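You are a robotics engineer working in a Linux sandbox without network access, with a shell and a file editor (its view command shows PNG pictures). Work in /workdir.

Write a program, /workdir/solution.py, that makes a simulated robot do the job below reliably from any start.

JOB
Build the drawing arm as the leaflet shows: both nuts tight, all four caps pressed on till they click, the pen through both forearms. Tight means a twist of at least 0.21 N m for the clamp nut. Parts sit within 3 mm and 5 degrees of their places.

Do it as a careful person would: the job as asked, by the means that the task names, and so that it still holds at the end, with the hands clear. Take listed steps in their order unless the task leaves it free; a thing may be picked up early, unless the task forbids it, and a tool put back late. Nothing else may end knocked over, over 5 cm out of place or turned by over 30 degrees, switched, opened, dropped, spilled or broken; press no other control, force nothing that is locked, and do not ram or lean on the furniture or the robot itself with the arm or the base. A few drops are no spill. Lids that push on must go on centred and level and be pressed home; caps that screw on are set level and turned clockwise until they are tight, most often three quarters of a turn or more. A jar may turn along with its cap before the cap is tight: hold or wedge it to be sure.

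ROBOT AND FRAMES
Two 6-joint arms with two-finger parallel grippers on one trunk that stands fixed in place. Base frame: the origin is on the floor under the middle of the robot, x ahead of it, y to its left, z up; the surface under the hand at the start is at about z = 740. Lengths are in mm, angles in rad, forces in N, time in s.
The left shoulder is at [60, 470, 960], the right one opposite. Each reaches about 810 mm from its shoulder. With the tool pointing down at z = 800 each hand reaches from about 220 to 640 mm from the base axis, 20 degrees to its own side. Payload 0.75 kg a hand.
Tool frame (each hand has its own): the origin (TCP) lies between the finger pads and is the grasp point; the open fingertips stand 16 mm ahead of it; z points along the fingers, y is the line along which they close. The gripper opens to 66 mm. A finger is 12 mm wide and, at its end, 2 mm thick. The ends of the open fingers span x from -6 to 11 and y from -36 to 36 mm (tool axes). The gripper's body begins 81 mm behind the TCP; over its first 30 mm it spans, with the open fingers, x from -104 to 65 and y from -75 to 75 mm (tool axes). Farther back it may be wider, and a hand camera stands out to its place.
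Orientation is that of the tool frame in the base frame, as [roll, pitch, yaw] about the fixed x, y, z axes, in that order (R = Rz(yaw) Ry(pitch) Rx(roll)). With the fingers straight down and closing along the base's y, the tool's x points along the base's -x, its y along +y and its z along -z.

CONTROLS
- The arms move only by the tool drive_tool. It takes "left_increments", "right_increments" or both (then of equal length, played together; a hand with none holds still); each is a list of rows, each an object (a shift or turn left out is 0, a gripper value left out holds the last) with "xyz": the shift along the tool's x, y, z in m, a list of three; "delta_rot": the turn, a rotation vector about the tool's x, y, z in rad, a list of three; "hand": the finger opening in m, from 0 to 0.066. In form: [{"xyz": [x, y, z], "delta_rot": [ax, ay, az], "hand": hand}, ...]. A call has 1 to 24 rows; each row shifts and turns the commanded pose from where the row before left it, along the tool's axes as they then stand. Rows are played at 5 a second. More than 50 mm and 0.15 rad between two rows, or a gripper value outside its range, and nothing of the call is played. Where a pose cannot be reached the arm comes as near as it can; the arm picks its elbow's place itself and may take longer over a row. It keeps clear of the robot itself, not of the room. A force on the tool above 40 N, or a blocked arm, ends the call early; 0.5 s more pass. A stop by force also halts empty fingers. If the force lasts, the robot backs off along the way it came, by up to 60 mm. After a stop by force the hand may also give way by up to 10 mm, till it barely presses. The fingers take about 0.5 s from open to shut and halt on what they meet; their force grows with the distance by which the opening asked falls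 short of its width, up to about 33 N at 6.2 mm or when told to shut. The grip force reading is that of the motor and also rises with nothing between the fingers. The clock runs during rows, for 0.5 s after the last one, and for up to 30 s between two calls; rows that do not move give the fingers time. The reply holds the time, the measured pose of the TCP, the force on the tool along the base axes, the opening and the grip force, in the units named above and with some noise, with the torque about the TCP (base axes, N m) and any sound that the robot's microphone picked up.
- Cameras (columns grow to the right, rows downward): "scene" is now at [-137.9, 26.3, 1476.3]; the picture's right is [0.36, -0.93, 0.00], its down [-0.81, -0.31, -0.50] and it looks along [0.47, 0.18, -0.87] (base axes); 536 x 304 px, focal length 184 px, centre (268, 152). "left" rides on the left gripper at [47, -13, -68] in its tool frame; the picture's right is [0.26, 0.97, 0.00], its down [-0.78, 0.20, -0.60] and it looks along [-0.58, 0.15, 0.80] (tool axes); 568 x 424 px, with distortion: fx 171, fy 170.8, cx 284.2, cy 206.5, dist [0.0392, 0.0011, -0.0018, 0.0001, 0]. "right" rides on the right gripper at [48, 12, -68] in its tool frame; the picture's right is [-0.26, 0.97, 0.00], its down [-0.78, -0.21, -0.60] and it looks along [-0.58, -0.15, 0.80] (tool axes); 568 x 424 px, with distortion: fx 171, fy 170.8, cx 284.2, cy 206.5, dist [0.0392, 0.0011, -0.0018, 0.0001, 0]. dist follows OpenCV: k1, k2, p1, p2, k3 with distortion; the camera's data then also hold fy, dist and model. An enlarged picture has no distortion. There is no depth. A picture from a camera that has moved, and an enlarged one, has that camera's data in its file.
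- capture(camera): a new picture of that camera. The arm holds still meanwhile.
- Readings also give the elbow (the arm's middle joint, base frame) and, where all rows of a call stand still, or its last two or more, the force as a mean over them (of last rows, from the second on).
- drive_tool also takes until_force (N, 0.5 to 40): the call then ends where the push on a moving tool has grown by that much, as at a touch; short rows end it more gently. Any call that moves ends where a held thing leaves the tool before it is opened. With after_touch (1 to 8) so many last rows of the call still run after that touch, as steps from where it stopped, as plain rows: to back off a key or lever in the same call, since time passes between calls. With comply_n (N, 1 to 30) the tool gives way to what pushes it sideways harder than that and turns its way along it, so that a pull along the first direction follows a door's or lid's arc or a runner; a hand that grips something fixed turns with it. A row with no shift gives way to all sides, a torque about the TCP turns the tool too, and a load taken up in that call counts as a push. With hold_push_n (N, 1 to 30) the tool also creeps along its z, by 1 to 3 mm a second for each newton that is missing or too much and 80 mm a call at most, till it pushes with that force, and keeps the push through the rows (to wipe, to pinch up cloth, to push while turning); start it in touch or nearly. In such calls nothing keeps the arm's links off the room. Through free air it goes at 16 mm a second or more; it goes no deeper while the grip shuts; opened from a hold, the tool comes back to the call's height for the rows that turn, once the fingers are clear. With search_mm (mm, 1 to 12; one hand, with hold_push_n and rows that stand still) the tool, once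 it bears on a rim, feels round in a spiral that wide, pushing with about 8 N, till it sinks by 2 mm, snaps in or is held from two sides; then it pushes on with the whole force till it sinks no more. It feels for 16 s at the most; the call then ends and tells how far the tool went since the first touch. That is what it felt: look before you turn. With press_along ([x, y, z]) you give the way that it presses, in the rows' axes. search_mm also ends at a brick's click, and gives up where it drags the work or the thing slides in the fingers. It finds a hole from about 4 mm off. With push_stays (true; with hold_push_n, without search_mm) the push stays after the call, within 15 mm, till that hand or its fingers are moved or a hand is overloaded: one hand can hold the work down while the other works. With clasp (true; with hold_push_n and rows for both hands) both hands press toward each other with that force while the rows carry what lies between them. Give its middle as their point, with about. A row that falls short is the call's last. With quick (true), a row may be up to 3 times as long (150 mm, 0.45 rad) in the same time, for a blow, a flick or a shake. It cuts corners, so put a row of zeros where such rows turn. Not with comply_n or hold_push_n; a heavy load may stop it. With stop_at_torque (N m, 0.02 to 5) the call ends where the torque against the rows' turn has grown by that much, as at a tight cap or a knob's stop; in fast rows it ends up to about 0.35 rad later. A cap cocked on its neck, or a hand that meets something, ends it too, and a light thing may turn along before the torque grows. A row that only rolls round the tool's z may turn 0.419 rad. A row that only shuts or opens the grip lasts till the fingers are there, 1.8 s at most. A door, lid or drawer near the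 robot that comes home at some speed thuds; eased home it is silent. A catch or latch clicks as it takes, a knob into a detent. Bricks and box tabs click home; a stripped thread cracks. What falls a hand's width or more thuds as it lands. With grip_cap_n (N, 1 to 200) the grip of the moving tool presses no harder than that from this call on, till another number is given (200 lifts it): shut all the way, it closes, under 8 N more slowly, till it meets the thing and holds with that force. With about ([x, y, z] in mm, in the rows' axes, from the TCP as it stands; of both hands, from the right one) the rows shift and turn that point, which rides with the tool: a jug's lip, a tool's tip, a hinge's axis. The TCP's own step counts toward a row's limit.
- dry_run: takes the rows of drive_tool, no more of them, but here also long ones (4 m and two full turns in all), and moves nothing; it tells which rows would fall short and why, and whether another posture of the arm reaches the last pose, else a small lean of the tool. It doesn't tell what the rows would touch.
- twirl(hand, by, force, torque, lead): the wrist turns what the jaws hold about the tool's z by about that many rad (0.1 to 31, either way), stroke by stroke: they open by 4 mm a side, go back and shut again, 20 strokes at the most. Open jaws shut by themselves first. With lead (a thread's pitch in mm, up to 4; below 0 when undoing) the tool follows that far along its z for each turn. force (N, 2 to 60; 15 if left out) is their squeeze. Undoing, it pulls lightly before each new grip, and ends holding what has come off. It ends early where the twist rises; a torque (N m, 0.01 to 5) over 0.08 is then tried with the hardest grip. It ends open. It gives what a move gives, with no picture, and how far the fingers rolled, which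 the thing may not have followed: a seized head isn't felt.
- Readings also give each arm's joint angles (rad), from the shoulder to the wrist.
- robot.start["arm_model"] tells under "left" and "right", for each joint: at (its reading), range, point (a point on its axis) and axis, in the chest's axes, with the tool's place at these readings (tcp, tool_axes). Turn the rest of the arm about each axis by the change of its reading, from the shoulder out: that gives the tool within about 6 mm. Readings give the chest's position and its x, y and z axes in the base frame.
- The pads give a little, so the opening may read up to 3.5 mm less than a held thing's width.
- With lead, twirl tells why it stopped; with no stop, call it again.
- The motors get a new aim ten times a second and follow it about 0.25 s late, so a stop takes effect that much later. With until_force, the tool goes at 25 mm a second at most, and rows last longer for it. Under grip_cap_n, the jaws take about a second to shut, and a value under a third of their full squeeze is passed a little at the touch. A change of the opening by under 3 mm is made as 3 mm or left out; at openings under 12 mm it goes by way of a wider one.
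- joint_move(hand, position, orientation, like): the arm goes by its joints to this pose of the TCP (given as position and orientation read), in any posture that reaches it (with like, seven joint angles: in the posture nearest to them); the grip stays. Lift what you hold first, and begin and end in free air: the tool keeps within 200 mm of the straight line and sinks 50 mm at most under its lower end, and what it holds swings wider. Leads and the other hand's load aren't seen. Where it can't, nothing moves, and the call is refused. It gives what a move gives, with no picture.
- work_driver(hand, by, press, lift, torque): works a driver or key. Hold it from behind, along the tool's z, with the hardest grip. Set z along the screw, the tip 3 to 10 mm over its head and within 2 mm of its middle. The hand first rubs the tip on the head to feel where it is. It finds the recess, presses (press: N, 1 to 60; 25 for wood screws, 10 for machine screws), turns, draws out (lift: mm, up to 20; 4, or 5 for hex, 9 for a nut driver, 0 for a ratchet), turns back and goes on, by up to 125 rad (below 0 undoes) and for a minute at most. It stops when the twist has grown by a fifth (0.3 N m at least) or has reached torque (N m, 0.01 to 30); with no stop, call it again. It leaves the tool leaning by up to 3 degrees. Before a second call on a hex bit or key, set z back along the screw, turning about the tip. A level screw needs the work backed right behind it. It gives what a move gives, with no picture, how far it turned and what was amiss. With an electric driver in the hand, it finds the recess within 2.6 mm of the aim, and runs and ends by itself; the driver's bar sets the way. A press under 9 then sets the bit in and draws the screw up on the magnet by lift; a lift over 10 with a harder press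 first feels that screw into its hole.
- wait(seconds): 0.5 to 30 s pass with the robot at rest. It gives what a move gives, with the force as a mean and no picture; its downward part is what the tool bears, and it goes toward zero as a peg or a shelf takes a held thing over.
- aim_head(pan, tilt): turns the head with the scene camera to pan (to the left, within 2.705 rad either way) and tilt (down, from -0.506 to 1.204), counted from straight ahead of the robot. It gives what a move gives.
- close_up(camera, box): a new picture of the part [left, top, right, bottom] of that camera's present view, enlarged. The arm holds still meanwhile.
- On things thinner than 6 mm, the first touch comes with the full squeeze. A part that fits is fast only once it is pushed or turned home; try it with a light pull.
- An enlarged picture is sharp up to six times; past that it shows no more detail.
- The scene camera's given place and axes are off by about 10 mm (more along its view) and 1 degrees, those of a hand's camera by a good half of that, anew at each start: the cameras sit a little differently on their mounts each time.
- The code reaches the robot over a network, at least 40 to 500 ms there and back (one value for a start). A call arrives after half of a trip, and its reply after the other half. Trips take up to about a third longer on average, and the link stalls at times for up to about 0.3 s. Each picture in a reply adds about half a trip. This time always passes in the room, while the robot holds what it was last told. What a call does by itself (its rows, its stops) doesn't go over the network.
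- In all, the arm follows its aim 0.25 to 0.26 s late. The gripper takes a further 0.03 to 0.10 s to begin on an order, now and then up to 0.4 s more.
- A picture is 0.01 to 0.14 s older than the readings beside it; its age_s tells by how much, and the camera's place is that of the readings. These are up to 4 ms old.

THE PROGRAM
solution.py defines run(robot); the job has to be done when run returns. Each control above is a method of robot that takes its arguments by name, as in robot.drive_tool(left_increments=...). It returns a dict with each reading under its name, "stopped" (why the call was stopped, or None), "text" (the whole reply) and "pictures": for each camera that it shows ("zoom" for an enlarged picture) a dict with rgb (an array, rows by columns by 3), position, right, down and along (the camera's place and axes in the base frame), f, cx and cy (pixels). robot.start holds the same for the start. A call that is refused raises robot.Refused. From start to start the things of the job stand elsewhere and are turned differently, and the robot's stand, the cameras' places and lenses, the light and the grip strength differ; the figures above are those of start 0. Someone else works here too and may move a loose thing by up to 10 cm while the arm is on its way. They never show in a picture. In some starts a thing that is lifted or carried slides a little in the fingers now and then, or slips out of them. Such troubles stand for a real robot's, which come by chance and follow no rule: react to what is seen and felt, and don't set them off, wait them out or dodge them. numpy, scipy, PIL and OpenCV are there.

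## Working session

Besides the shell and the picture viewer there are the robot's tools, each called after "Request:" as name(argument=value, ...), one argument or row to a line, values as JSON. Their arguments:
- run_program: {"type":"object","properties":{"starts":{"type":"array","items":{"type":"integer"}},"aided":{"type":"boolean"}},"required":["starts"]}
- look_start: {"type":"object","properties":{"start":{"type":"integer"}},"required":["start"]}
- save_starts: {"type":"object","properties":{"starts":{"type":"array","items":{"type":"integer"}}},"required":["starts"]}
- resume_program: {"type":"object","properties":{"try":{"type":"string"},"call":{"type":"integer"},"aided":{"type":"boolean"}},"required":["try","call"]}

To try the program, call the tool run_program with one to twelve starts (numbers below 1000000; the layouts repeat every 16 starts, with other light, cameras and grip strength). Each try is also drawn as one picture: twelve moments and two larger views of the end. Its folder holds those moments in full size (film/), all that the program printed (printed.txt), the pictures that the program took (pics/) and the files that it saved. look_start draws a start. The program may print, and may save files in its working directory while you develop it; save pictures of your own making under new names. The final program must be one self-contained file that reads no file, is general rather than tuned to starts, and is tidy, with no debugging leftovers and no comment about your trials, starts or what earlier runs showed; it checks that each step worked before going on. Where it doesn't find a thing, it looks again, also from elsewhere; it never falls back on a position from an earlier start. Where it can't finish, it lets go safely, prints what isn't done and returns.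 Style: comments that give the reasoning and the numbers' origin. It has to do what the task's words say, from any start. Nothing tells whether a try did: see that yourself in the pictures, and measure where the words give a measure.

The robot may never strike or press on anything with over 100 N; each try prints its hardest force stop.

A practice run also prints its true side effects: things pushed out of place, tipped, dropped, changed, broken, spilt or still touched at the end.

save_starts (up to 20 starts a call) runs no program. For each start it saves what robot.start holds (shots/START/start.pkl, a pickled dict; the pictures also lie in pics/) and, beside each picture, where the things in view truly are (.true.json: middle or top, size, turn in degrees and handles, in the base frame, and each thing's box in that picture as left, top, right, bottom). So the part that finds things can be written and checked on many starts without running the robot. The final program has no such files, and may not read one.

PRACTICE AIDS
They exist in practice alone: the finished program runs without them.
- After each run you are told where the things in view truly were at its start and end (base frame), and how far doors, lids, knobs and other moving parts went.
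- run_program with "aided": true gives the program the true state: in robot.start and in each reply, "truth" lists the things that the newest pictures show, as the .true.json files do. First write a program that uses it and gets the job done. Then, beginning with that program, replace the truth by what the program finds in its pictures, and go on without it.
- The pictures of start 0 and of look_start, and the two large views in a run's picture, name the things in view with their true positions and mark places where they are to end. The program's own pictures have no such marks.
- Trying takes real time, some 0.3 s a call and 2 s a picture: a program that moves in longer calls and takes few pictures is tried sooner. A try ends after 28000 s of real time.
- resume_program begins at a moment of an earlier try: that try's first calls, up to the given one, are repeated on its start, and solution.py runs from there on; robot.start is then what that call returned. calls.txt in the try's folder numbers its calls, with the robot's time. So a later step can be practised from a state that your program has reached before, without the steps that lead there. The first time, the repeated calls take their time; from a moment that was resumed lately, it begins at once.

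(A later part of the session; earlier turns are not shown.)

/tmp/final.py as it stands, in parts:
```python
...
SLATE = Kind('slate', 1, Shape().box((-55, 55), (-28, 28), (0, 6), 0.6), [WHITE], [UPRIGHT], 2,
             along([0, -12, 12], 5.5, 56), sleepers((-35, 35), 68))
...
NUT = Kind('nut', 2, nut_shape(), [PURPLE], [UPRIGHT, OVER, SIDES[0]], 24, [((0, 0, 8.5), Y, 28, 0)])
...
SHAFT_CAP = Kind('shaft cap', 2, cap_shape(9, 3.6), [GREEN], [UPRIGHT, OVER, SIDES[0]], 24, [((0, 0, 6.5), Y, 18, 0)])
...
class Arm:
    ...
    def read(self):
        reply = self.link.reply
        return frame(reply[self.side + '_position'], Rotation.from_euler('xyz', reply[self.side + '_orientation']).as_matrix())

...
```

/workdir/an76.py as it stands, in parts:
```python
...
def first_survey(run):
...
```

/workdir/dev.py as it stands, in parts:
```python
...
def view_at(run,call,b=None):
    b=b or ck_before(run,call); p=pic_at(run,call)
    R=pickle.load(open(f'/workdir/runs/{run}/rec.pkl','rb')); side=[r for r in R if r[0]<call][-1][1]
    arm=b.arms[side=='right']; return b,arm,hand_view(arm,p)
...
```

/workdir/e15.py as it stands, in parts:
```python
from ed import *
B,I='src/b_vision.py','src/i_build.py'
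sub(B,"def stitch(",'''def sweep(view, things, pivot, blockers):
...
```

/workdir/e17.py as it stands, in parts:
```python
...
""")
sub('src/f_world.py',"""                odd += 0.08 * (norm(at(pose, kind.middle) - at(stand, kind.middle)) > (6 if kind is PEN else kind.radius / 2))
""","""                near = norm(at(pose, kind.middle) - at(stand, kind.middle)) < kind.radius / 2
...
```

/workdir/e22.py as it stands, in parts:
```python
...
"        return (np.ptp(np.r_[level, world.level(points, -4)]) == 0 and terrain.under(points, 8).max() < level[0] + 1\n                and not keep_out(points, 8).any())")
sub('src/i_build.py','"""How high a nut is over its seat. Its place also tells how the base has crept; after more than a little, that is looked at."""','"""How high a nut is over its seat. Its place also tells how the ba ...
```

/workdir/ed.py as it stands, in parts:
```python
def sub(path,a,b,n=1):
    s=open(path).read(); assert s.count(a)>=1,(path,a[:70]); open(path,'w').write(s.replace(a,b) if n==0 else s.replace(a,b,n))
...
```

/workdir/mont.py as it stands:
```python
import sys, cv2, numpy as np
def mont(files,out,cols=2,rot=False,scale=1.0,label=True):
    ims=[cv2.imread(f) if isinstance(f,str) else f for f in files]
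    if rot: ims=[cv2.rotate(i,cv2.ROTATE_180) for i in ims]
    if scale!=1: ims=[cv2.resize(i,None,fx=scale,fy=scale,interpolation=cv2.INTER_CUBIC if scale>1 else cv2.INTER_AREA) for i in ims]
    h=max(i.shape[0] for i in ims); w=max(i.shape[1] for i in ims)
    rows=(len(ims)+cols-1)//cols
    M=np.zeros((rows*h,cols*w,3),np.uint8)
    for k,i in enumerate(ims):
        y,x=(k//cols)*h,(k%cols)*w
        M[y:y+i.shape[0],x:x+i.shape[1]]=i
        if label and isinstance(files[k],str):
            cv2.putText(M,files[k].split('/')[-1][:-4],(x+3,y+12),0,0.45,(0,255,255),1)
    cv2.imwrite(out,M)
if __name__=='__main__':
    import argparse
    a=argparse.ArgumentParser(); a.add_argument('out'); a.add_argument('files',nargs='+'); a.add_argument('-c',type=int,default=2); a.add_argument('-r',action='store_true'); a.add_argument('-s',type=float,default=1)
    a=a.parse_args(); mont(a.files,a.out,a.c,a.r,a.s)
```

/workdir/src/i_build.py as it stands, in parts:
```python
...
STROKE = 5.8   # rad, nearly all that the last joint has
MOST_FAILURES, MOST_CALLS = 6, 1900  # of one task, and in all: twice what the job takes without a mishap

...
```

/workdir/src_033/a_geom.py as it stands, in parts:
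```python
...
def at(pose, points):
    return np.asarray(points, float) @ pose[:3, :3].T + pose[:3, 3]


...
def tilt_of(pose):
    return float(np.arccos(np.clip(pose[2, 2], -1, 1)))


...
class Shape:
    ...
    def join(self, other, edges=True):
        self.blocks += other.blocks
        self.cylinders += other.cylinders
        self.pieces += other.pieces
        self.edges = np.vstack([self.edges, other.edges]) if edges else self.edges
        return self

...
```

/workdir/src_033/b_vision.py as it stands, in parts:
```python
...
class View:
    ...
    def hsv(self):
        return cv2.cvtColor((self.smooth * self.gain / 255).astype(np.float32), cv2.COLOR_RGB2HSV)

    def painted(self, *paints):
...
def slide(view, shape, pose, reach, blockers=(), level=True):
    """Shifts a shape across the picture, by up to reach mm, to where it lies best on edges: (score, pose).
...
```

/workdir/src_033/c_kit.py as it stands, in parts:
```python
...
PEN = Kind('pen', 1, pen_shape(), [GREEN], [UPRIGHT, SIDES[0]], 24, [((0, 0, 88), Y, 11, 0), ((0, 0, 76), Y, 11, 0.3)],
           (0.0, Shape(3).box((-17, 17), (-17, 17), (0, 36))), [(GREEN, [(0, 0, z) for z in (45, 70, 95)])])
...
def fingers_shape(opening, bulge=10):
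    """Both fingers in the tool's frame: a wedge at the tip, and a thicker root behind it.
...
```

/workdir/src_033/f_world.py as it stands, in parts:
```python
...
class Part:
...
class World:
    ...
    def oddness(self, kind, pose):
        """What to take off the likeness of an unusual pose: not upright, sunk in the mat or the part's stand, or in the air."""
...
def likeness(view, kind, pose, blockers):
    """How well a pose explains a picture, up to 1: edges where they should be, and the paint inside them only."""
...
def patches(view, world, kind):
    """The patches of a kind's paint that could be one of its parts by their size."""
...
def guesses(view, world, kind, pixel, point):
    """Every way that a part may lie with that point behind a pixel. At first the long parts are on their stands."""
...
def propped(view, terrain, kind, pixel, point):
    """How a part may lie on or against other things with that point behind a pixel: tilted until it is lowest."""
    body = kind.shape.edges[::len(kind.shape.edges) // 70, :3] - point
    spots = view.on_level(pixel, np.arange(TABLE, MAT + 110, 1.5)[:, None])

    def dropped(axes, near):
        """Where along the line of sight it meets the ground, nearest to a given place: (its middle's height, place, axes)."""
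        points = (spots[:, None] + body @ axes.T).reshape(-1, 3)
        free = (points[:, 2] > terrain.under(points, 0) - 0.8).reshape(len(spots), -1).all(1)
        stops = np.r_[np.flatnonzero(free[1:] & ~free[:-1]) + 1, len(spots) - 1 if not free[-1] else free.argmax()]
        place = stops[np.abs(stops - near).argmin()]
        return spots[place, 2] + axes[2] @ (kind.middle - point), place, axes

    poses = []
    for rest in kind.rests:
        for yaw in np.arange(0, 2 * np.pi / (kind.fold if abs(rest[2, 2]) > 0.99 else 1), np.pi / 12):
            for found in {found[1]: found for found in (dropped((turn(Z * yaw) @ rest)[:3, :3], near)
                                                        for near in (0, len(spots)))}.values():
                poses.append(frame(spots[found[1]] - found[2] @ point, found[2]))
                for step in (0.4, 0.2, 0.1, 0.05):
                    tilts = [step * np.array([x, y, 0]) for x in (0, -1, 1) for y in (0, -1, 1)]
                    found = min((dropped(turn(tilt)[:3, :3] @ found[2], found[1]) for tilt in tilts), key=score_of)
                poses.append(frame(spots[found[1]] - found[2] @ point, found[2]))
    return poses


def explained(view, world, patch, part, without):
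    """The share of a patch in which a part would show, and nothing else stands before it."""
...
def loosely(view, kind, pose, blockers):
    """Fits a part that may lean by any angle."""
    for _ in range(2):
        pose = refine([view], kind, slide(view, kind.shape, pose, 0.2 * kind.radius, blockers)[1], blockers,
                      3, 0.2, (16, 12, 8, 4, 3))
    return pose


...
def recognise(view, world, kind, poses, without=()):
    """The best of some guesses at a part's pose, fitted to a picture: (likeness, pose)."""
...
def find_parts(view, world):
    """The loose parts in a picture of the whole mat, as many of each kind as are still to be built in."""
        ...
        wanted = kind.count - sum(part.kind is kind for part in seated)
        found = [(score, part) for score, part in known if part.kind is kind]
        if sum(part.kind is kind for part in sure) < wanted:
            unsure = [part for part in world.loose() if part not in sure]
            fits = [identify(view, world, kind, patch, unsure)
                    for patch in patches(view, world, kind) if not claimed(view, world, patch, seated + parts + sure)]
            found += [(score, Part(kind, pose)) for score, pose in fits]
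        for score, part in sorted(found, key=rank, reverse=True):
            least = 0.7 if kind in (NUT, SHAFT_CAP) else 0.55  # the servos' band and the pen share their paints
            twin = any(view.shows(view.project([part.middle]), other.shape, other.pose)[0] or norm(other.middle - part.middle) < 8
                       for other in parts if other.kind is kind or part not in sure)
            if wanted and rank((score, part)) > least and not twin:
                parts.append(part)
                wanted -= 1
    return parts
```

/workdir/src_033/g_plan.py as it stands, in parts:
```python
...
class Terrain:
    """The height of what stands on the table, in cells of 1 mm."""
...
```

```bash
cd /workdir && cat ed.py && cat > e30.py <<'EOF'
from ed import *
sub('src/b_vision.py',"""        return cv2.cvtColor((self.smooth * self.gain / 255).astype(np.float32), cv2.COLOR_RGB2HSV)
""","""        colour = (self.smooth * self.gain / 255).astype(np.float32)
        # An overexposed channel is stronger than it reads. Scaled as it is, it would tint a glaring white.
        return cv2.cvtColor(np.where(self.smooth > 248, colour.max(2, keepdims=True), colour), cv2.COLOR_RGB2HSV)
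""")
sub('src/f_world.py',"kind.shape.edges[::len(kind.shape.edges) // 70, :3]","kind.shape.edges[::max(len(kind.shape.edges) // 70, 1), :3]")
EOF
python3 e30.py; diff -r src src_033; cat > an78.py <<'EOF'
from an76 import *
import multiprocessing as mp, io, contextlib
def one(run):
    try:
        view,w=first_survey(run)
        parts=find_parts(view,w)
        out=f'{run} n={len(parts)} '+' '.join(f'{p.kind.name[:7]}:{likeness(view,p.kind,p.pose,()):.2f}' for p in parts)
        return out
    except Exception as e:
        return f'{run} ERR {e!r}'
if __name__=='__main__':
    runs=sorted(os.path.basename(r) for pat in sys.argv[1:] for r in glob.glob(f'runs/{pat}_start*') if os.path.isdir(r))
    with mp.Pool(os.cpu_count()) as p:
        for o in p.imap(one,runs): print(o,flush=True)
EOF
nproc; time timeout 500 python3 an78.py 033
```

```text
def sub(path,a,b,n=1):
    s=open(path).read(); assert s.count(a)>=1,(path,a[:70]); open(path,'w').write(s.replace(a,b) if n==0 else s.replace(a,b,n))
def cut(path,a,b,new):
    """replace from the start of a up to the start of b (None: the end)"""
    s=open(path).read(); i=s.index(a); j=len(s) if b is None else s.index(b,i+1); open(path,'w').write(s[:i]+new+s[j:])
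diff -r src/b_vision.py src_033/b_vision.py
48,50c48
<         colour = (self.smooth * self.gain / 255).astype(np.float32)
<         # An overexposed channel is stronger than it reads. Scaled as it is, it would tint a glaring white.
<         return cv2.cvtColor(np.where(self.smooth > 248, colour.max(2, keepdims=True), colour), cv2.COLOR_RGB2HSV)
---
>         return cv2.cvtColor((self.smooth * self.gain / 255).astype(np.float32), cv2.COLOR_RGB2HSV)
diff -r src/f_world.py src_033/f_world.py
192c192
<     body = kind.shape.edges[::max(len(kind.shape.edges) // 70, 1), :3] - point
---
>     body = kind.shape.edges[::len(kind.shape.edges) // 70, :3] - point
2
033_start85 n=17 upper a:0.90 upper a:0.90 footed :0.90 plain f:0.97 elbow c:0.95 elbow c:0.94 shaft c:0.92 shaft c:0.91 pen:0.86 nut:0.91 nut:0.90 slate:0.92 clamp b:0.90 servo:0.87 servo:0.82 ring:0.78 ring:0.77
033_start86 n=17 upper a:0.91 upper a:0.90 footed :0.90 plain f:0.97 elbow c:0.94 elbow c:0.94 shaft c:0.94 shaft c:0.91 pen:0.81 nut:0.96 nut:0.93 slate:0.86 clamp b:0.92 servo:0.96 servo:0.88 ring:0.98 ring:0.96
033_start87 n=17 upper a:0.91 upper a:0.90 footed :0.90 plain f:0.97 elbow c:0.94 elbow c:0.94 shaft c:0.93 shaft c:0.93 pen:0.82 nut:0.97 nut:0.92 slate:0.90 clamp b:0.94 servo:0.88 servo:0.84 ring:0.91 ring:0.79
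033_start88 n=17 upper a:0.90 upper a:0.89 footed :0.91 plain f:0.97 elbow c:0.95 elbow c:0.94 shaft c:0.96 shaft c:0.93 pen:0.82 nut:0.95 nut:0.94 slate:0.93 clamp b:0.93 servo:0.87 servo:0.86 ring:0.99 ring:0.98
033_start89 n=17 upper a:0.91 upper a:0.90 footed :0.90 plain f:0.97 elbow c:0.94 elbow c:0.94 shaft c:0.92 shaft c:0.92 pen:0.87 nut:0.93 nut:0.88 slate:0.89 clamp b:0.94 servo:0.86 servo:0.60 ring:0.96 ring:0.80
033_start90 n=17 upper a:0.90 upper a:0.90 footed :0.91 plain f:0.97 elbow c:0.95 elbow c:0.94 shaft c:0.94 shaft c:0.93 pen:0.82 nut:0.93 nut:0.91 slate:0.93 clamp b:0.95 servo:0.90 servo:0.82 ring:0.98 ring:0.94
033_start91 n=17 upper a:0.90 upper a:0.90 footed :0.90 plain f:0.97 elbow c:0.95 elbow c:0.94 shaft c:0.92 shaft c:0.92 pen:0.82 nut:0.98 nut:0.91 slate:0.85 clamp b:0.93 servo:0.91 servo:0.87 ring:0.96 ring:0.94
033_start92 n=17 upper a:0.83 upper a:0.82 footed :0.91 plain f:0.89 elbow c:0.95 elbow c:0.93 shaft c:0.94 shaft c:0.93 pen:0.82 nut:0.95 nut:0.94 slate:0.86 clamp b:0.89 servo:0.87 servo:0.79 ring:0.99 ring:0.95
033_start93 n=17 upper a:0.89 upper a:0.88 footed :0.91 plain f:0.96 elbow c:0.95 elbow c:0.92 shaft c:0.94 shaft c:0.93 pen:0.84 nut:1.00 nut:0.94 slate:0.95 clamp b:0.93 servo:0.90 servo:0.85 ring:0.96 ring:0.92
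033_start94 n=17 upper a:0.90 upper a:0.90 footed :0.91 plain f:0.97 elbow c:0.95 elbow c:0.95 shaft c:0.94 shaft c:0.93 pen:0.83 nut:0.99 nut:0.93 slate:0.92 clamp b:0.93 servo:0.86 servo:0.72 ring:0.97 ring:0.92
real	2m8.750s
user	4m2.846s
sys	0m0.:00s
```

```bash
cd /workdir && for n in 85 86 87 88 89 90 91 92 93 94; do echo == $n $(wc -l < runs/033_start$n/calls.txt); cat runs/033_start$n/printed.txt; done; cat seq.py
```

```text
== 85 849
The drawing arm is built.
== 86 958
Could not fit the left shaft cap: the shaft cap is not where it was.
The drawing arm is built.
== 87 892
The drawing arm is built.
== 88 899
Could not fit the left elbow cap: the left elbow cap is not in its place.
Could not press the left elbow cap home: the left elbow cap is not where it was.
The drawing arm is built.
== 89 914
Could not fit the pen: slice step cannot be zero.
Could not fit the pen: slice step cannot be zero.
Could not fit the pen: the pen is not in its place.
The drawing arm is built.
== 90 1027
Could not fit the left upper arm: the left upper arm is not in its place.
The drawing arm is built.
== 91 922
The drawing arm is built.
== 92 1085
Could not bring the base within reach: the left arm was stopped: stopped in row 4 (left hand): the force on the tool passed its limit at 40 N (the readings are from after the stop); the commanded pose is now the measured one.
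Could not bring the base within reach: something is under the left hand.
Could not bring the base within reach: something is under the left hand.
Could not fit the slate: the slate is not where it was.
Could not fit the slate: the slate is not where it was.
Could not fit the slate: the slate is not where it was.
Could not fit the slate: no way was found to take the slate.
Could not fit the slate: the slate is not where it was.
The drawing arm is built.
== 93 1016
Could not fit the pen: the pen is not in the hand as it should be.
The drawing arm is built.
== 94 1248
Could not fit the right servo: the servo has turned in the hand.
Could not fit the left elbow cap: the left elbow cap is not in its place.
Could not fit the left elbow cap: the elbow cap has turned in the hand.
Could not fit the left elbow cap: the left elbow cap is not in its place.
The drawing arm is built.
import sys,glob,os,cv2,numpy as np,json
r,lo,hi=sys.argv[1],int(sys.argv[2]),int(sys.argv[3]); r='runs/'+r
calls=[int(l.split()[0]) for l in open(r+'/calls.txt') if 'close_up' in l or 'capture' in l]
fs=sorted((f for f in glob.glob(r+'/pics/*.png') if '000_' not in f),key=lambda f:int(os.path.basename(f).split('_')[0]))
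ims=[]
for c,f in zip(calls,fs):
    if lo<=c<=hi and (json.load(open(f[:-3]+'json'))['position'][2]<1350 or len(sys.argv)>4):
        im=cv2.resize(cv2.rotate(cv2.imread(f),cv2.ROTATE_180),(320,239)); cv2.putText(im,str(c),(4,16),0,.6,(0,255,255),2); ims.append(im)
print(len(ims))
while len(ims)%6: ims.append(ims[0]*0)
cv2.imwrite('/tmp/s.png',np.vstack([np.hstack(ims[i:i+6]) for i in range(0,len(ims),6)]))
```

```bash
cd /workdir && tail -120 runs/033_start89/calls.txt | cut -c1-150 | awk 'NR%1==0' | grep -n -i -E "close_up|snap|thud|stop" | head -60; python3 seq.py 033_start89 800 914
```

```text
7:801 1717.6 s close_up
12:806 1731.4 s close_up
23:817 1752.1 s close_up
26:820 1763.1 s close_up
30:824 1775.8 s close_up
31:825 1775.9 s close_up
32:826 1776.0 s close_up
33:827 1776.0 s close_up
34:828 1776.1 s close_up
35:829 1776.2 s close_up
36:830 1776.3 s close_up
37:831 1776.4 s close_up
38:832 1776.4 s close_up
39:833 1776.5 s close_up
40:834 1776.6 s close_up
41:835 1776.7 s close_up
45:839 1788.3 s close_up
49:843 1801.1 s close_up
50:844 1801.2 s close_up
51:845 1801.3 s close_up
52:846 1801.4 s close_up
53:847 1801.4 s close_up
54:848 1801.5 s close_up
55:849 1801.6 s close_up
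56:850 1801.7 s close_up
57:851 1801.8 s close_up
58:852 1801.8 s close_up
59:853 1801.9 s close_up
60:854 1802.0 s close_up
63:857 1812.9 s close_up
73:867 1834.1 s close_up
74:868 1834.2 s close_up
96:890 1868.8 s close_up
97:891 1869.0 s close_up
102:896 1879.8 s close_up
103:897 1879.9 s close_up
104:898 1880.0 s close_up
105:899 1880.1 s close_up
106:900 1880.2 s close_up
107:901 1880.2 s close_up
108:902 1880.3 s close_up
109:903 1880.4 s close_up
110:904 1880.5 s close_up
111:905 1880.5 s close_up
112:906 1880.6 s close_up
113:907 1880.7 s close_up
117:911 1889.5 s close_up
118:912 1889.7 s close_up
12
```

View /tmp/s.png

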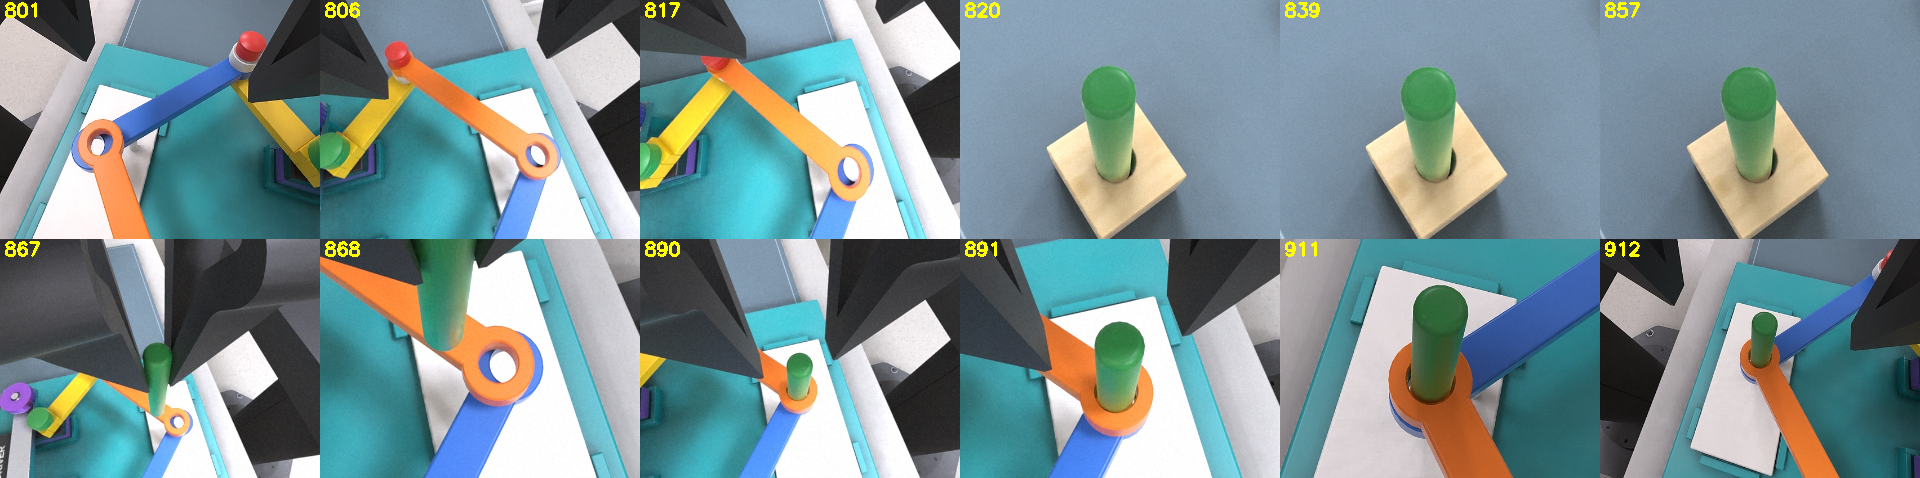

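```bash
cd /workdir && ls runs/032_start65 | head -40; grep -n "inspect" runs/032_start65/log.txt | tail -3; grep -n "inspect" runs/032_start6[6-9]/log.txt runs/032_start7*/log.txt | grep pen; cat t/dbg.py | head -60
```

```text
calls.txt
ck_127.pkl
ck_152.pkl
ck_179.pkl
ck_208.pkl
ck_237.pkl
ck_294.pkl
ck_321.pkl
ck_392.pkl
ck_463.pkl
ck_506.pkl
ck_537.pkl
ck_585.pkl
ck_615.pkl
ck_645.pkl
ck_65.pkl
ck_674.pkl
ck_704.pkl
ck_730.pkl
ck_756.pkl
ck_819.pkl
ck_835.pkl
ck_857.pkl
ck_869.pkl
ck_873.pkl
ck_878.pkl
ck_913.pkl
ck_97.pkl
film
film.png
log.txt
n0068_inspect.jpg
n0078_load.jpg
n0088_base.jpg
n0097_base.jpg
n0103_inspect.jpg
n0113_base.jpg
n0113_load.jpg
n0127_after.jpg
n0127_base.jpg
472:797 inspect elbow cap 0.87 [2.9 0.1 1.2 -0.1 0.1 1.0]
503:837 inspect elbow cap 0.97 [-1.0 2.9 0.6 0.1 -0.2 -0.1]
539:880 inspect pen 0.93 [-4.0 1.7 1.1 0.4 1.0 0.3]
runs/032_start66/log.txt:472:777 inspect pen 0.95 [-3.2 1.0 1.5 0.0 0.8 -5.0]
runs/032_start67/log.txt:539:914 inspect pen 0.92 [1.7 -1.3 -0.1 0.5 -0.6 -5.3]
runs/032_start70/log.txt:560:965 inspect pen 0.93 [2.6 -2.4 -0.1 0.1 -0.7 1.6]
runs/032_start71/log.txt:486:815 inspect pen 0.95 [0.6 -2.8 -0.1 0.3 -0.1 0.0]
runs/032_start73/log.txt:608:1038 inspect pen 0.88 [2.7 0.5 -0.1 -0.1 -0.1 -6.4]
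runs/032_start74/log.txt:516:910 inspect pen 0.98 [1.3 1.6 0.5 -0.0 0.1 1.9]
runs/032_start76/log.txt:535:910 inspect pen 0.90 [0.9 -1.0 -0.1 -0.5 -0.3 -6.6]
runs/032_start76/log.txt:566:964 inspect pen 0.94 [-3.4 0.3 0.4 0.0 1.6 -10.0]
runs/032_start77/log.txt:793:1290 inspect pen 0.99 [2.1 1.4 0.4 0.1 0.0 -0.1]
runs/032_start78/log.txt:502:833 inspect pen 0.89 [2.2 -2.6 -0.3 0.4 -0.6 1.4]
import pickle, time, sys, os, traceback
np.set_printoptions(suppress=True,linewidth=200,precision=2)
def tw(p): return twist(p)*[1,1,1,57.3,57.3,57.3]
KINDS = [SERVO, SLATE, BAR, NUT, UPPER_ARM, SHAFT_CAP, RING, FOOTED, PLAIN, ELBOW_CAP, PEN]
_call=Link.call
T0=time.time(); LIMIT=[1500,85]; OWN=[0]; CALLS=[0]; NOTES=[0]; LOGF=open('log.txt','w'); VERBOSE=[True]
def _counted(self,name,**a):
    CALLS[0]+=1; OWN[0]+=1
    if OWN[0]>LIMIT[0] or time.time()-T0>60*LIMIT[1]: raise SystemError('guard: out of calls or time')
    r=_call(self,name,**a)
    if r.get('heard'): say('HEARD',r['heard'])
    return r
Link.call=_counted
def heard(r): return str(r.get('heard') or '')
def fmt(a):
    if isinstance(a,np.ndarray) and a.shape==(6,): a=a*[1,1,1,57.3,57.3,57.3]
    if isinstance(a,(np.ndarray,list)): return '['+' '.join(f'{x:.1f}' for x in np.ravel(a))+']'
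    return f'{a:.2f}' if isinstance(a,float) else str(a)
def say(*a,loud=False):
    line=f'{CALLS[0]} '+' '.join(fmt(x) for x in a); LOGF.write(line+'\n'); LOGF.flush()
    if loud: print(line)
def note(tag,view,items,*a):
    NOTES[0]+=1; im=view.rgb[...,::-1].copy()
    for it in items:
        _,px,n,o=edge_samples(view,it[0],it[1],it[2] if len(it)>2 else ())
        for p,oo in zip(px,o): cv2.circle(im,(int(round(p[0])),int(round(p[1]))),0 if len(px)>500 else 1,(255,0,255) if oo else (0,0,255),-1)
    name=f'n{CALLS[0]:04d}_{tag}'; cv2.imwrite(name+'.jpg',cv2.rotate(im,cv2.ROTATE_180)); say(tag,*a)
class Fake:
    def __init__(s,start): s.start=start
def checkpoint(b,name):
    w=b.world
    S=dict(start={k:v for k,v in b.start0.items()},reply={k:v for k,v in b.link.reply.items() if k!='pictures'},calls=CALLS[0],
      arms=[{**{k:getattr(a,k) for k in('foot','mount','zero','bias','idle_pushes','aim','gain')},'load':a.load and (w.parts.index(a.load[0]),a.load[1])} for a in b.arms],
      bench={k:getattr(b,k) for k in('lens','eye','gain')},busy=b.busy and b.busy.side,base=w.base,mat=w.mat,
      parts=[(p.kind.name,p.pose,p.seated) for p in w.parts],stands=[(k.name,p) for k,p in w.stands.items()],
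      done=b.done,sounds=b.link.sounds,steps=[(s.part and w.parts.index(s.part),0) for s in b.steps])
    pickle.dump(S,open(f'ck_{CALLS[0]}.pkl','wb')); say('CHECKPOINT',name,'t',round(b.link.reply['clock']),'cpu',round(time.process_time()))
def restore(robot,path):
    S=pickle.load(open(path,'rb')); b=Builder(Fake(S['start'])); b.link.robot=robot; b.start0=S['start']
    b.link.reply={**S['start'],**S['reply'],**(robot.start if robot else {})}; CALLS[0]=S['calls']; K={k.name:k for k in KINDS}
    w=b.world=World(S['base']); w.mat=S['mat']; v=View(S['bench']['lens'],S['bench']['gain']); v.pose=S['bench']['eye']; w.leaflet=find_leaflet(v,w.mat)
    for n,p,s in S['parts']: w.parts.append(Part(K[n],p)); w.parts[-1].seated=s
    w.stands={K[n]:p for n,p in S['stands']}
    for a,d in zip(b.arms,S['arms']):
        for k,v in d.items(): setattr(a,k,v)
        if a.load: a.load=(w.parts[a.load[0]],a.load[1])
        if S['busy']==a.side: b.busy=a
    for k,v in S['bench'].items(): setattr(b,k,v)
    for s,(i,d) in zip(b.steps,S['steps']): s.part=(None if i is None else w.parts[i])
    b.done=set(S.get('done',()))|{'find the kit'}; b.link.sounds=list(S.get('sounds',()))
    return b
def resumed(robot):
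    import glob
    if robot.start['clock']>0:
        for f in sorted(glob.glob('/workdir/runs/*/ck_*.pkl'),key=os.path.getmtime)[::-1]:
            r=pickle.load(open(f,'rb'))['reply']
            if abs(r['clock']-robot.start['clock'])<3 and norm(np.array(r['left_position'])-robot.start['left_position'])<3 and norm(np.array(r['right_position'])-robot.start['right_position'])<3:
                print('restored',f,r['clock'],robot.start['clock']); return restore(robot,f)
        raise Exception('no checkpoint')
REC=[]
```

```bash
cd /workdir && cat > an79.py <<'EOF'
from dev import *
import time, multiprocessing as mp
def one(a):
    run,call=a
    b,arm,view=view_at(run,call); w=b.world
    view.blockers=[(fingers_shape(66,0),view.tool,2.0)]
    part=[p for p in w.parts if p.kind is PEN][0]; kind=PEN
    s0,p0=recognise(view,w,kind,[part.pose],[part])
    out=f'{run} recognise {s0:.2f} {p0[:3,3].round(1)} tilt {np.degrees(tilt_of(p0)):.1f}\n'
    for patch in patches(view,w,kind):
        t=time.time()
        def judged(score, pose):
            return score - 0.6 * max(0.85 - explained(view, w, patch, Part(kind, pose), [part]), 0), pose
        g=judged(*recognise(view, w, kind, guesses(view, w, kind, *patch[:2]), [part]))
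        out+=f'   guess {g[0]:.2f} {g[1][:3,3].round(1)} tilt {np.degrees(tilt_of(g[1])):.1f} {time.time()-t:.1f}s\n'
        poses = propped(view, Terrain(w, part), kind, *patch[:2])
        blockers = w.blockers(at(poses[0], kind.middle), part)
        slid = sorted((judged(*slide(view, kind.shape, pose, 5 + 0.3 * kind.radius, blockers)) for pose in poses), key=score_of)
        found=[]
        for _, pose in slid[-10:]:
            pose = loosely(view, kind, pose, blockers)
            found.append(judged(likeness(view, kind, pose, blockers) - w.oddness(kind, pose) - 0.04, pose))
        g=max(found,key=score_of)
        out+=f'   propped {g[0]:.2f} {g[1][:3,3].round(1)} tilt {np.degrees(tilt_of(g[1])):.1f} {time.time()-t:.1f}s\n'
    return out
print(len(PEN.shape.edges))
with mp.Pool(2) as p:
    for o in p.imap(one,[('032_start65',880),('032_start66',777),('032_start67',914),('032_start73',1038),('032_start78',833),('032_start76',910)]): print(o,end='')
EOF
timeout 300 python3 an79.py
```

```text
68
032_start65 recognise 0.93 [ 574.2 -373.9  750.9] tilt 3.8
   guess 0.85 [ 569.8 -369.6  750. ] tilt 1.4 0.8s
   propped 0.54 [ 568.7 -369.2  771. ] tilt 1.5 2.2s
032_start66 recognise 0.95 [ 575.5 -371.1  751.4] tilt 4.3
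   guess 0.91 [ 570.8 -367.2  749.9] tilt 0.9 0.9s
   propped 0.65 [ 570.8 -367.5  773.9] tilt 1.2 2.3s
032_start67 recognise 0.92 [ 629.5 -466.9  749.8] tilt 1.5
   guess 0.86 [ 629.5 -467.6  750. ] tilt 1.1 0.2s
   propped 0.58 [ 630.1 -468.1  773.6] tilt 2.1 1.5s
032_start73 recognise 0.88 [ 579.  -317.6  749.8] tilt 0.6
   guess 0.89 [ 578.7 -317.8  749.9] tilt 0.3 0.8s
   propped 0.56 [ 578.3 -318.2  770.8] tilt 0.6 2.1s
032_start78 recognise 0.89 [ 582.7 -416.9  749.6] tilt 1.3
   guess 0.91 [ 582.2 -417.5  749.9] tilt 0.8 0.9s
   propped 0.57 [ 583.2 -416.5  771.8] tilt 2.3 2.3s
032_start76 recognise 0.90 [ 526.  -473.2  749.8] tilt 0.7
   guess 0.89 [ 525.2 -473.7  750. ] tilt 0.4 0.9s
   propped 0.61 [ 522.4 -475.1  778.2] tilt 1.5 2.2s
```

```bash
cd /workdir && grep -n -i -E "stop|snap|pop|thud" runs/033_start94/calls.txt | head; sed -n 1,5p runs/033_start94/calls.txt; grep -c . runs/033_start94/calls.txt; python3 seq.py 033_start94 900 1130
```

```text
1 2.4 s joint_move
2 3.9 s joint_move
3 5.2 s aim_head
4 5.5 s capture
5 5.9 s close_up
1248
33
```

View /tmp/s.png

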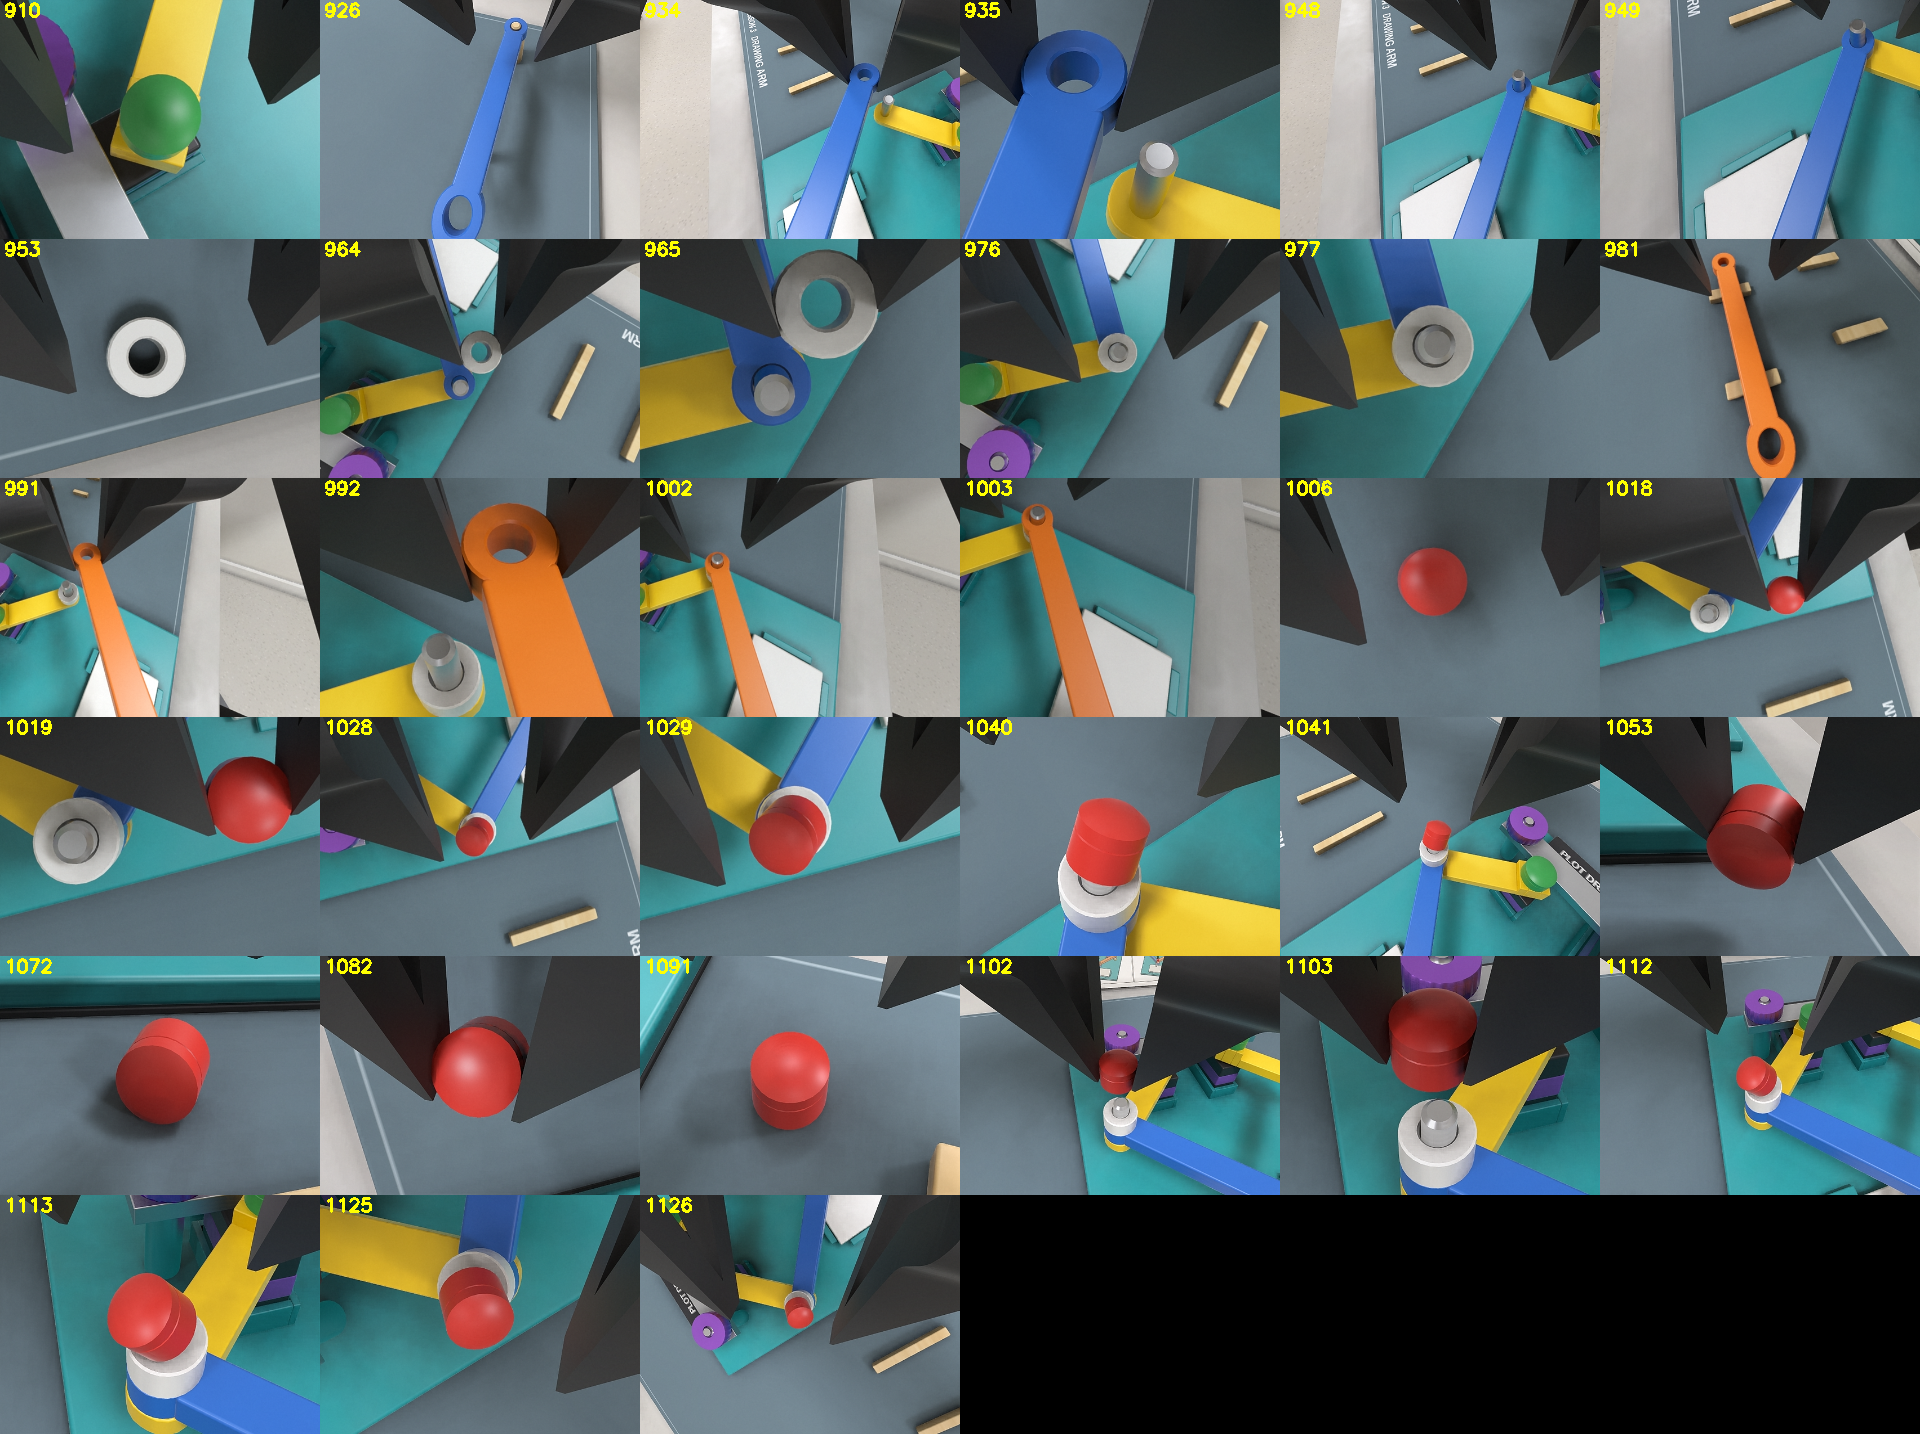

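```bash
cd /workdir && cat > e31.py <<'EOF'
from ed import *
sub('src/f_world.py',"""least = 0.7 if kind in (NUT, SHAFT_CAP) else 0.55  # the servos' band and the pen share their paints""",
"""least = 0.7 if kind in (NUT, SHAFT_CAP, SLATE) else 0.55  # the servos' band, the pen and the bar share their paints""")
sub('src/i_build.py',"MOST_FAILURES, MOST_CALLS = 6, 1900","MOST_FAILURES, MOST_CALLS = 8, 1900")
EOF
python3 e31.py; time timeout 560 python3 an78.py 032; python3 final.py /tmp/final.py; diff /tmp/final.py sol_033.py; awk 'length>130' /tmp/final.py
```

```text
032_start65 n=17 upper a:0.89 upper a:0.88 footed :0.89 plain f:0.96 elbow c:0.95 elbow c:0.92 shaft c:0.93 shaft c:0.90 pen:0.80 nut:0.90 nut:0.88 slate:0.84 clamp b:0.91 servo:0.83 servo:0.81 ring:0.97 ring:0.96
032_start66 n=17 upper a:0.90 upper a:0.90 footed :0.89 plain f:0.91 elbow c:0.95 elbow c:0.94 shaft c:0.95 shaft c:0.91 pen:0.87 nut:0.95 nut:0.93 slate:0.84 clamp b:0.92 servo:0.81 servo:0.79 ring:0.97 ring:0.76
032_start67 n=17 upper a:0.90 upper a:0.89 footed :0.91 plain f:0.96 elbow c:0.94 elbow c:0.67 shaft c:0.94 shaft c:0.91 pen:0.80 nut:0.95 nut:0.90 slate:0.95 clamp b:0.93 servo:0.88 servo:0.86 ring:0.99 ring:0.71
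032_start69 n=17 upper a:0.90 upper a:0.89 footed :0.90 plain f:0.97 elbow c:0.95 elbow c:0.95 shaft c:0.93 shaft c:0.92 pen:0.81 nut:0.96 nut:0.92 slate:0.87 clamp b:0.91 servo:0.87 servo:0.80 ring:0.76 ring:0.78
032_start70 n=17 upper a:0.91 upper a:0.91 footed :0.90 plain f:0.97 elbow c:0.94 elbow c:0.94 shaft c:0.94 shaft c:0.91 pen:0.81 nut:0.96 nut:0.92 slate:0.86 clamp b:0.94 servo:0.87 servo:0.90 ring:0.95 ring:0.94
032_start71 n=17 upper a:0.91 upper a:0.83 footed :0.89 plain f:0.95 elbow c:0.94 elbow c:0.94 shaft c:0.93 shaft c:0.91 pen:0.81 nut:0.97 nut:0.93 slate:0.92 clamp b:0.93 servo:0.87 servo:0.86 ring:0.95 ring:0.73
032_start73 n=17 upper a:0.91 upper a:0.91 footed :0.90 plain f:0.97 elbow c:0.94 elbow c:0.93 shaft c:0.93 shaft c:0.92 pen:0.81 nut:0.96 nut:0.92 slate:0.88 clamp b:0.94 servo:0.86 servo:0.63 ring:0.99 ring:0.77
032_start74 n=17 upper a:0.90 upper a:0.90 footed :0.88 plain f:0.97 elbow c:0.95 elbow c:0.94 shaft c:0.93 shaft c:0.92 pen:0.80 nut:0.94 nut:0.92 slate:0.91 clamp b:0.94 servo:0.89 servo:0.83 ring:1.00 ring:0.99
032_start76 n=17 upper a:0.90 upper a:0.89 footed :0.89 plain f:0.81 elbow c:0.94 elbow c:0.94 shaft c:0.93 shaft c:0.91 pen:0.81 nut:0.92 nut:0.84 slate:0.84 clamp b:0.88 servo:0.85 servo:0.79 ring:0.99 ring:0.94
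032_start77 n=17 upper a:0.90 upper a:0.89 footed :0.91 plain f:0.97 elbow c:0.95 elbow c:0.92 shaft c:0.94 shaft c:0.93 pen:0.83 nut:1.00 nut:0.96 slate:0.95 clamp b:0.93 servo:0.91 servo:0.87 ring:0.98 ring:0.94
032_start78 n=17 upper a:0.90 upper a:0.89 footed :0.89 plain f:0.97 elbow c:0.95 elbow c:0.95 shaft c:0.93 shaft c:0.93 pen:0.81 nut:0.99 nut:0.95 slate:0.89 clamp b:0.92 servo:0.86 servo:0.70 ring:0.93 ring:0.92
032_start79 n=17 upper a:0.90 upper a:0.89 footed :0.89 plain f:0.97 elbow c:0.95 elbow c:0.94 shaft c:0.93 shaft c:0.93 pen:0.90 nut:0.95 nut:0.93 slate:0.95 clamp b:0.91 servo:0.88 servo:0.82 ring:1.00 ring:0.98
unused nowhere ['margin']
lines 2613 over 130: 0 []
313,315c313
<         colour = (self.smooth * self.gain / 255).astype(np.float32)
<         # An overexposed channel is stronger than it reads. Scaled as it is, it would tint a glaring white.
<         return cv2.cvtColor(np.where(self.smooth > 248, colour.max(2, keepdims=True), colour), cv2.COLOR_RGB2HSV)
---
>         return cv2.cvtColor((self.smooth * self.gain / 255).astype(np.float32), cv2.COLOR_RGB2HSV)
1299c1297
<     body = kind.shape.edges[::max(len(kind.shape.edges) // 70, 1), :3] - point
---
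>     body = kind.shape.edges[::len(kind.shape.edges) // 70, :3] - point
1408c1406
<             least = 0.7 if kind in (NUT, SHAFT_CAP, SLATE) else 0.55  # the servos' band, the pen and the bar share their paints
---
>             least = 0.7 if kind in (NUT, SHAFT_CAP) else 0.55  # the servos' band and the pen share their paints
2032c2030
< MOST_FAILURES, MOST_CALLS = 8, 1900  # of one task, and in all: twice what the job takes without a mishap
---
> MOST_FAILURES, MOST_CALLS = 6, 1900  # of one task, and in all: twice what the job takes without a mishap
real	2m33.533s
user	4m47.301s
sys	0m1.191s
```

```bash
cd /workdir && python3 final.py && cp solution.py sol_034.py && rm -rf src_034 && cp -r src src_034 && python3 -c "import ast;ast.parse(open('solution.py').read())" && timeout 200 python3 mock.py runs/032_start65/ck_65.pkl 2>&1 | tail -3; cmp solution.py sol_034.py
```

```text
unused nowhere ['margin']
lines 2613 over 130: 0 []
 left elbow cap | 607 move right False 1.50 lean -43.54 [0.0 0.0 6.5] 31 31 | 623 move right False 1.19 lean 38.54 [0.0 0.0 6.5] 31 31 | 638 move right True 1.00 lean 29.99 [0.0 0.0 6.5] 31 31 | 654 pinch left [398.6 83.7 818.9] [41.0 39.2 122.7 -18.2 -58.1 97.0] [4.8 -8.4 -2.6] | 665 
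 right elbow cap | 673 move right True 0.40 lean 11.30 [0.0 0.0 6.5] 31 31 | 688 pinch right [397.9 -83.7 818.9] [43.2 38.8 123.6 -21.8 -59.9 96.2] [4.9 8.3 -2.6] | 707 
 pen | 715 move right True 0.02 lean 5.00 [0.0 0.0 88.0] 27 27 | 
```

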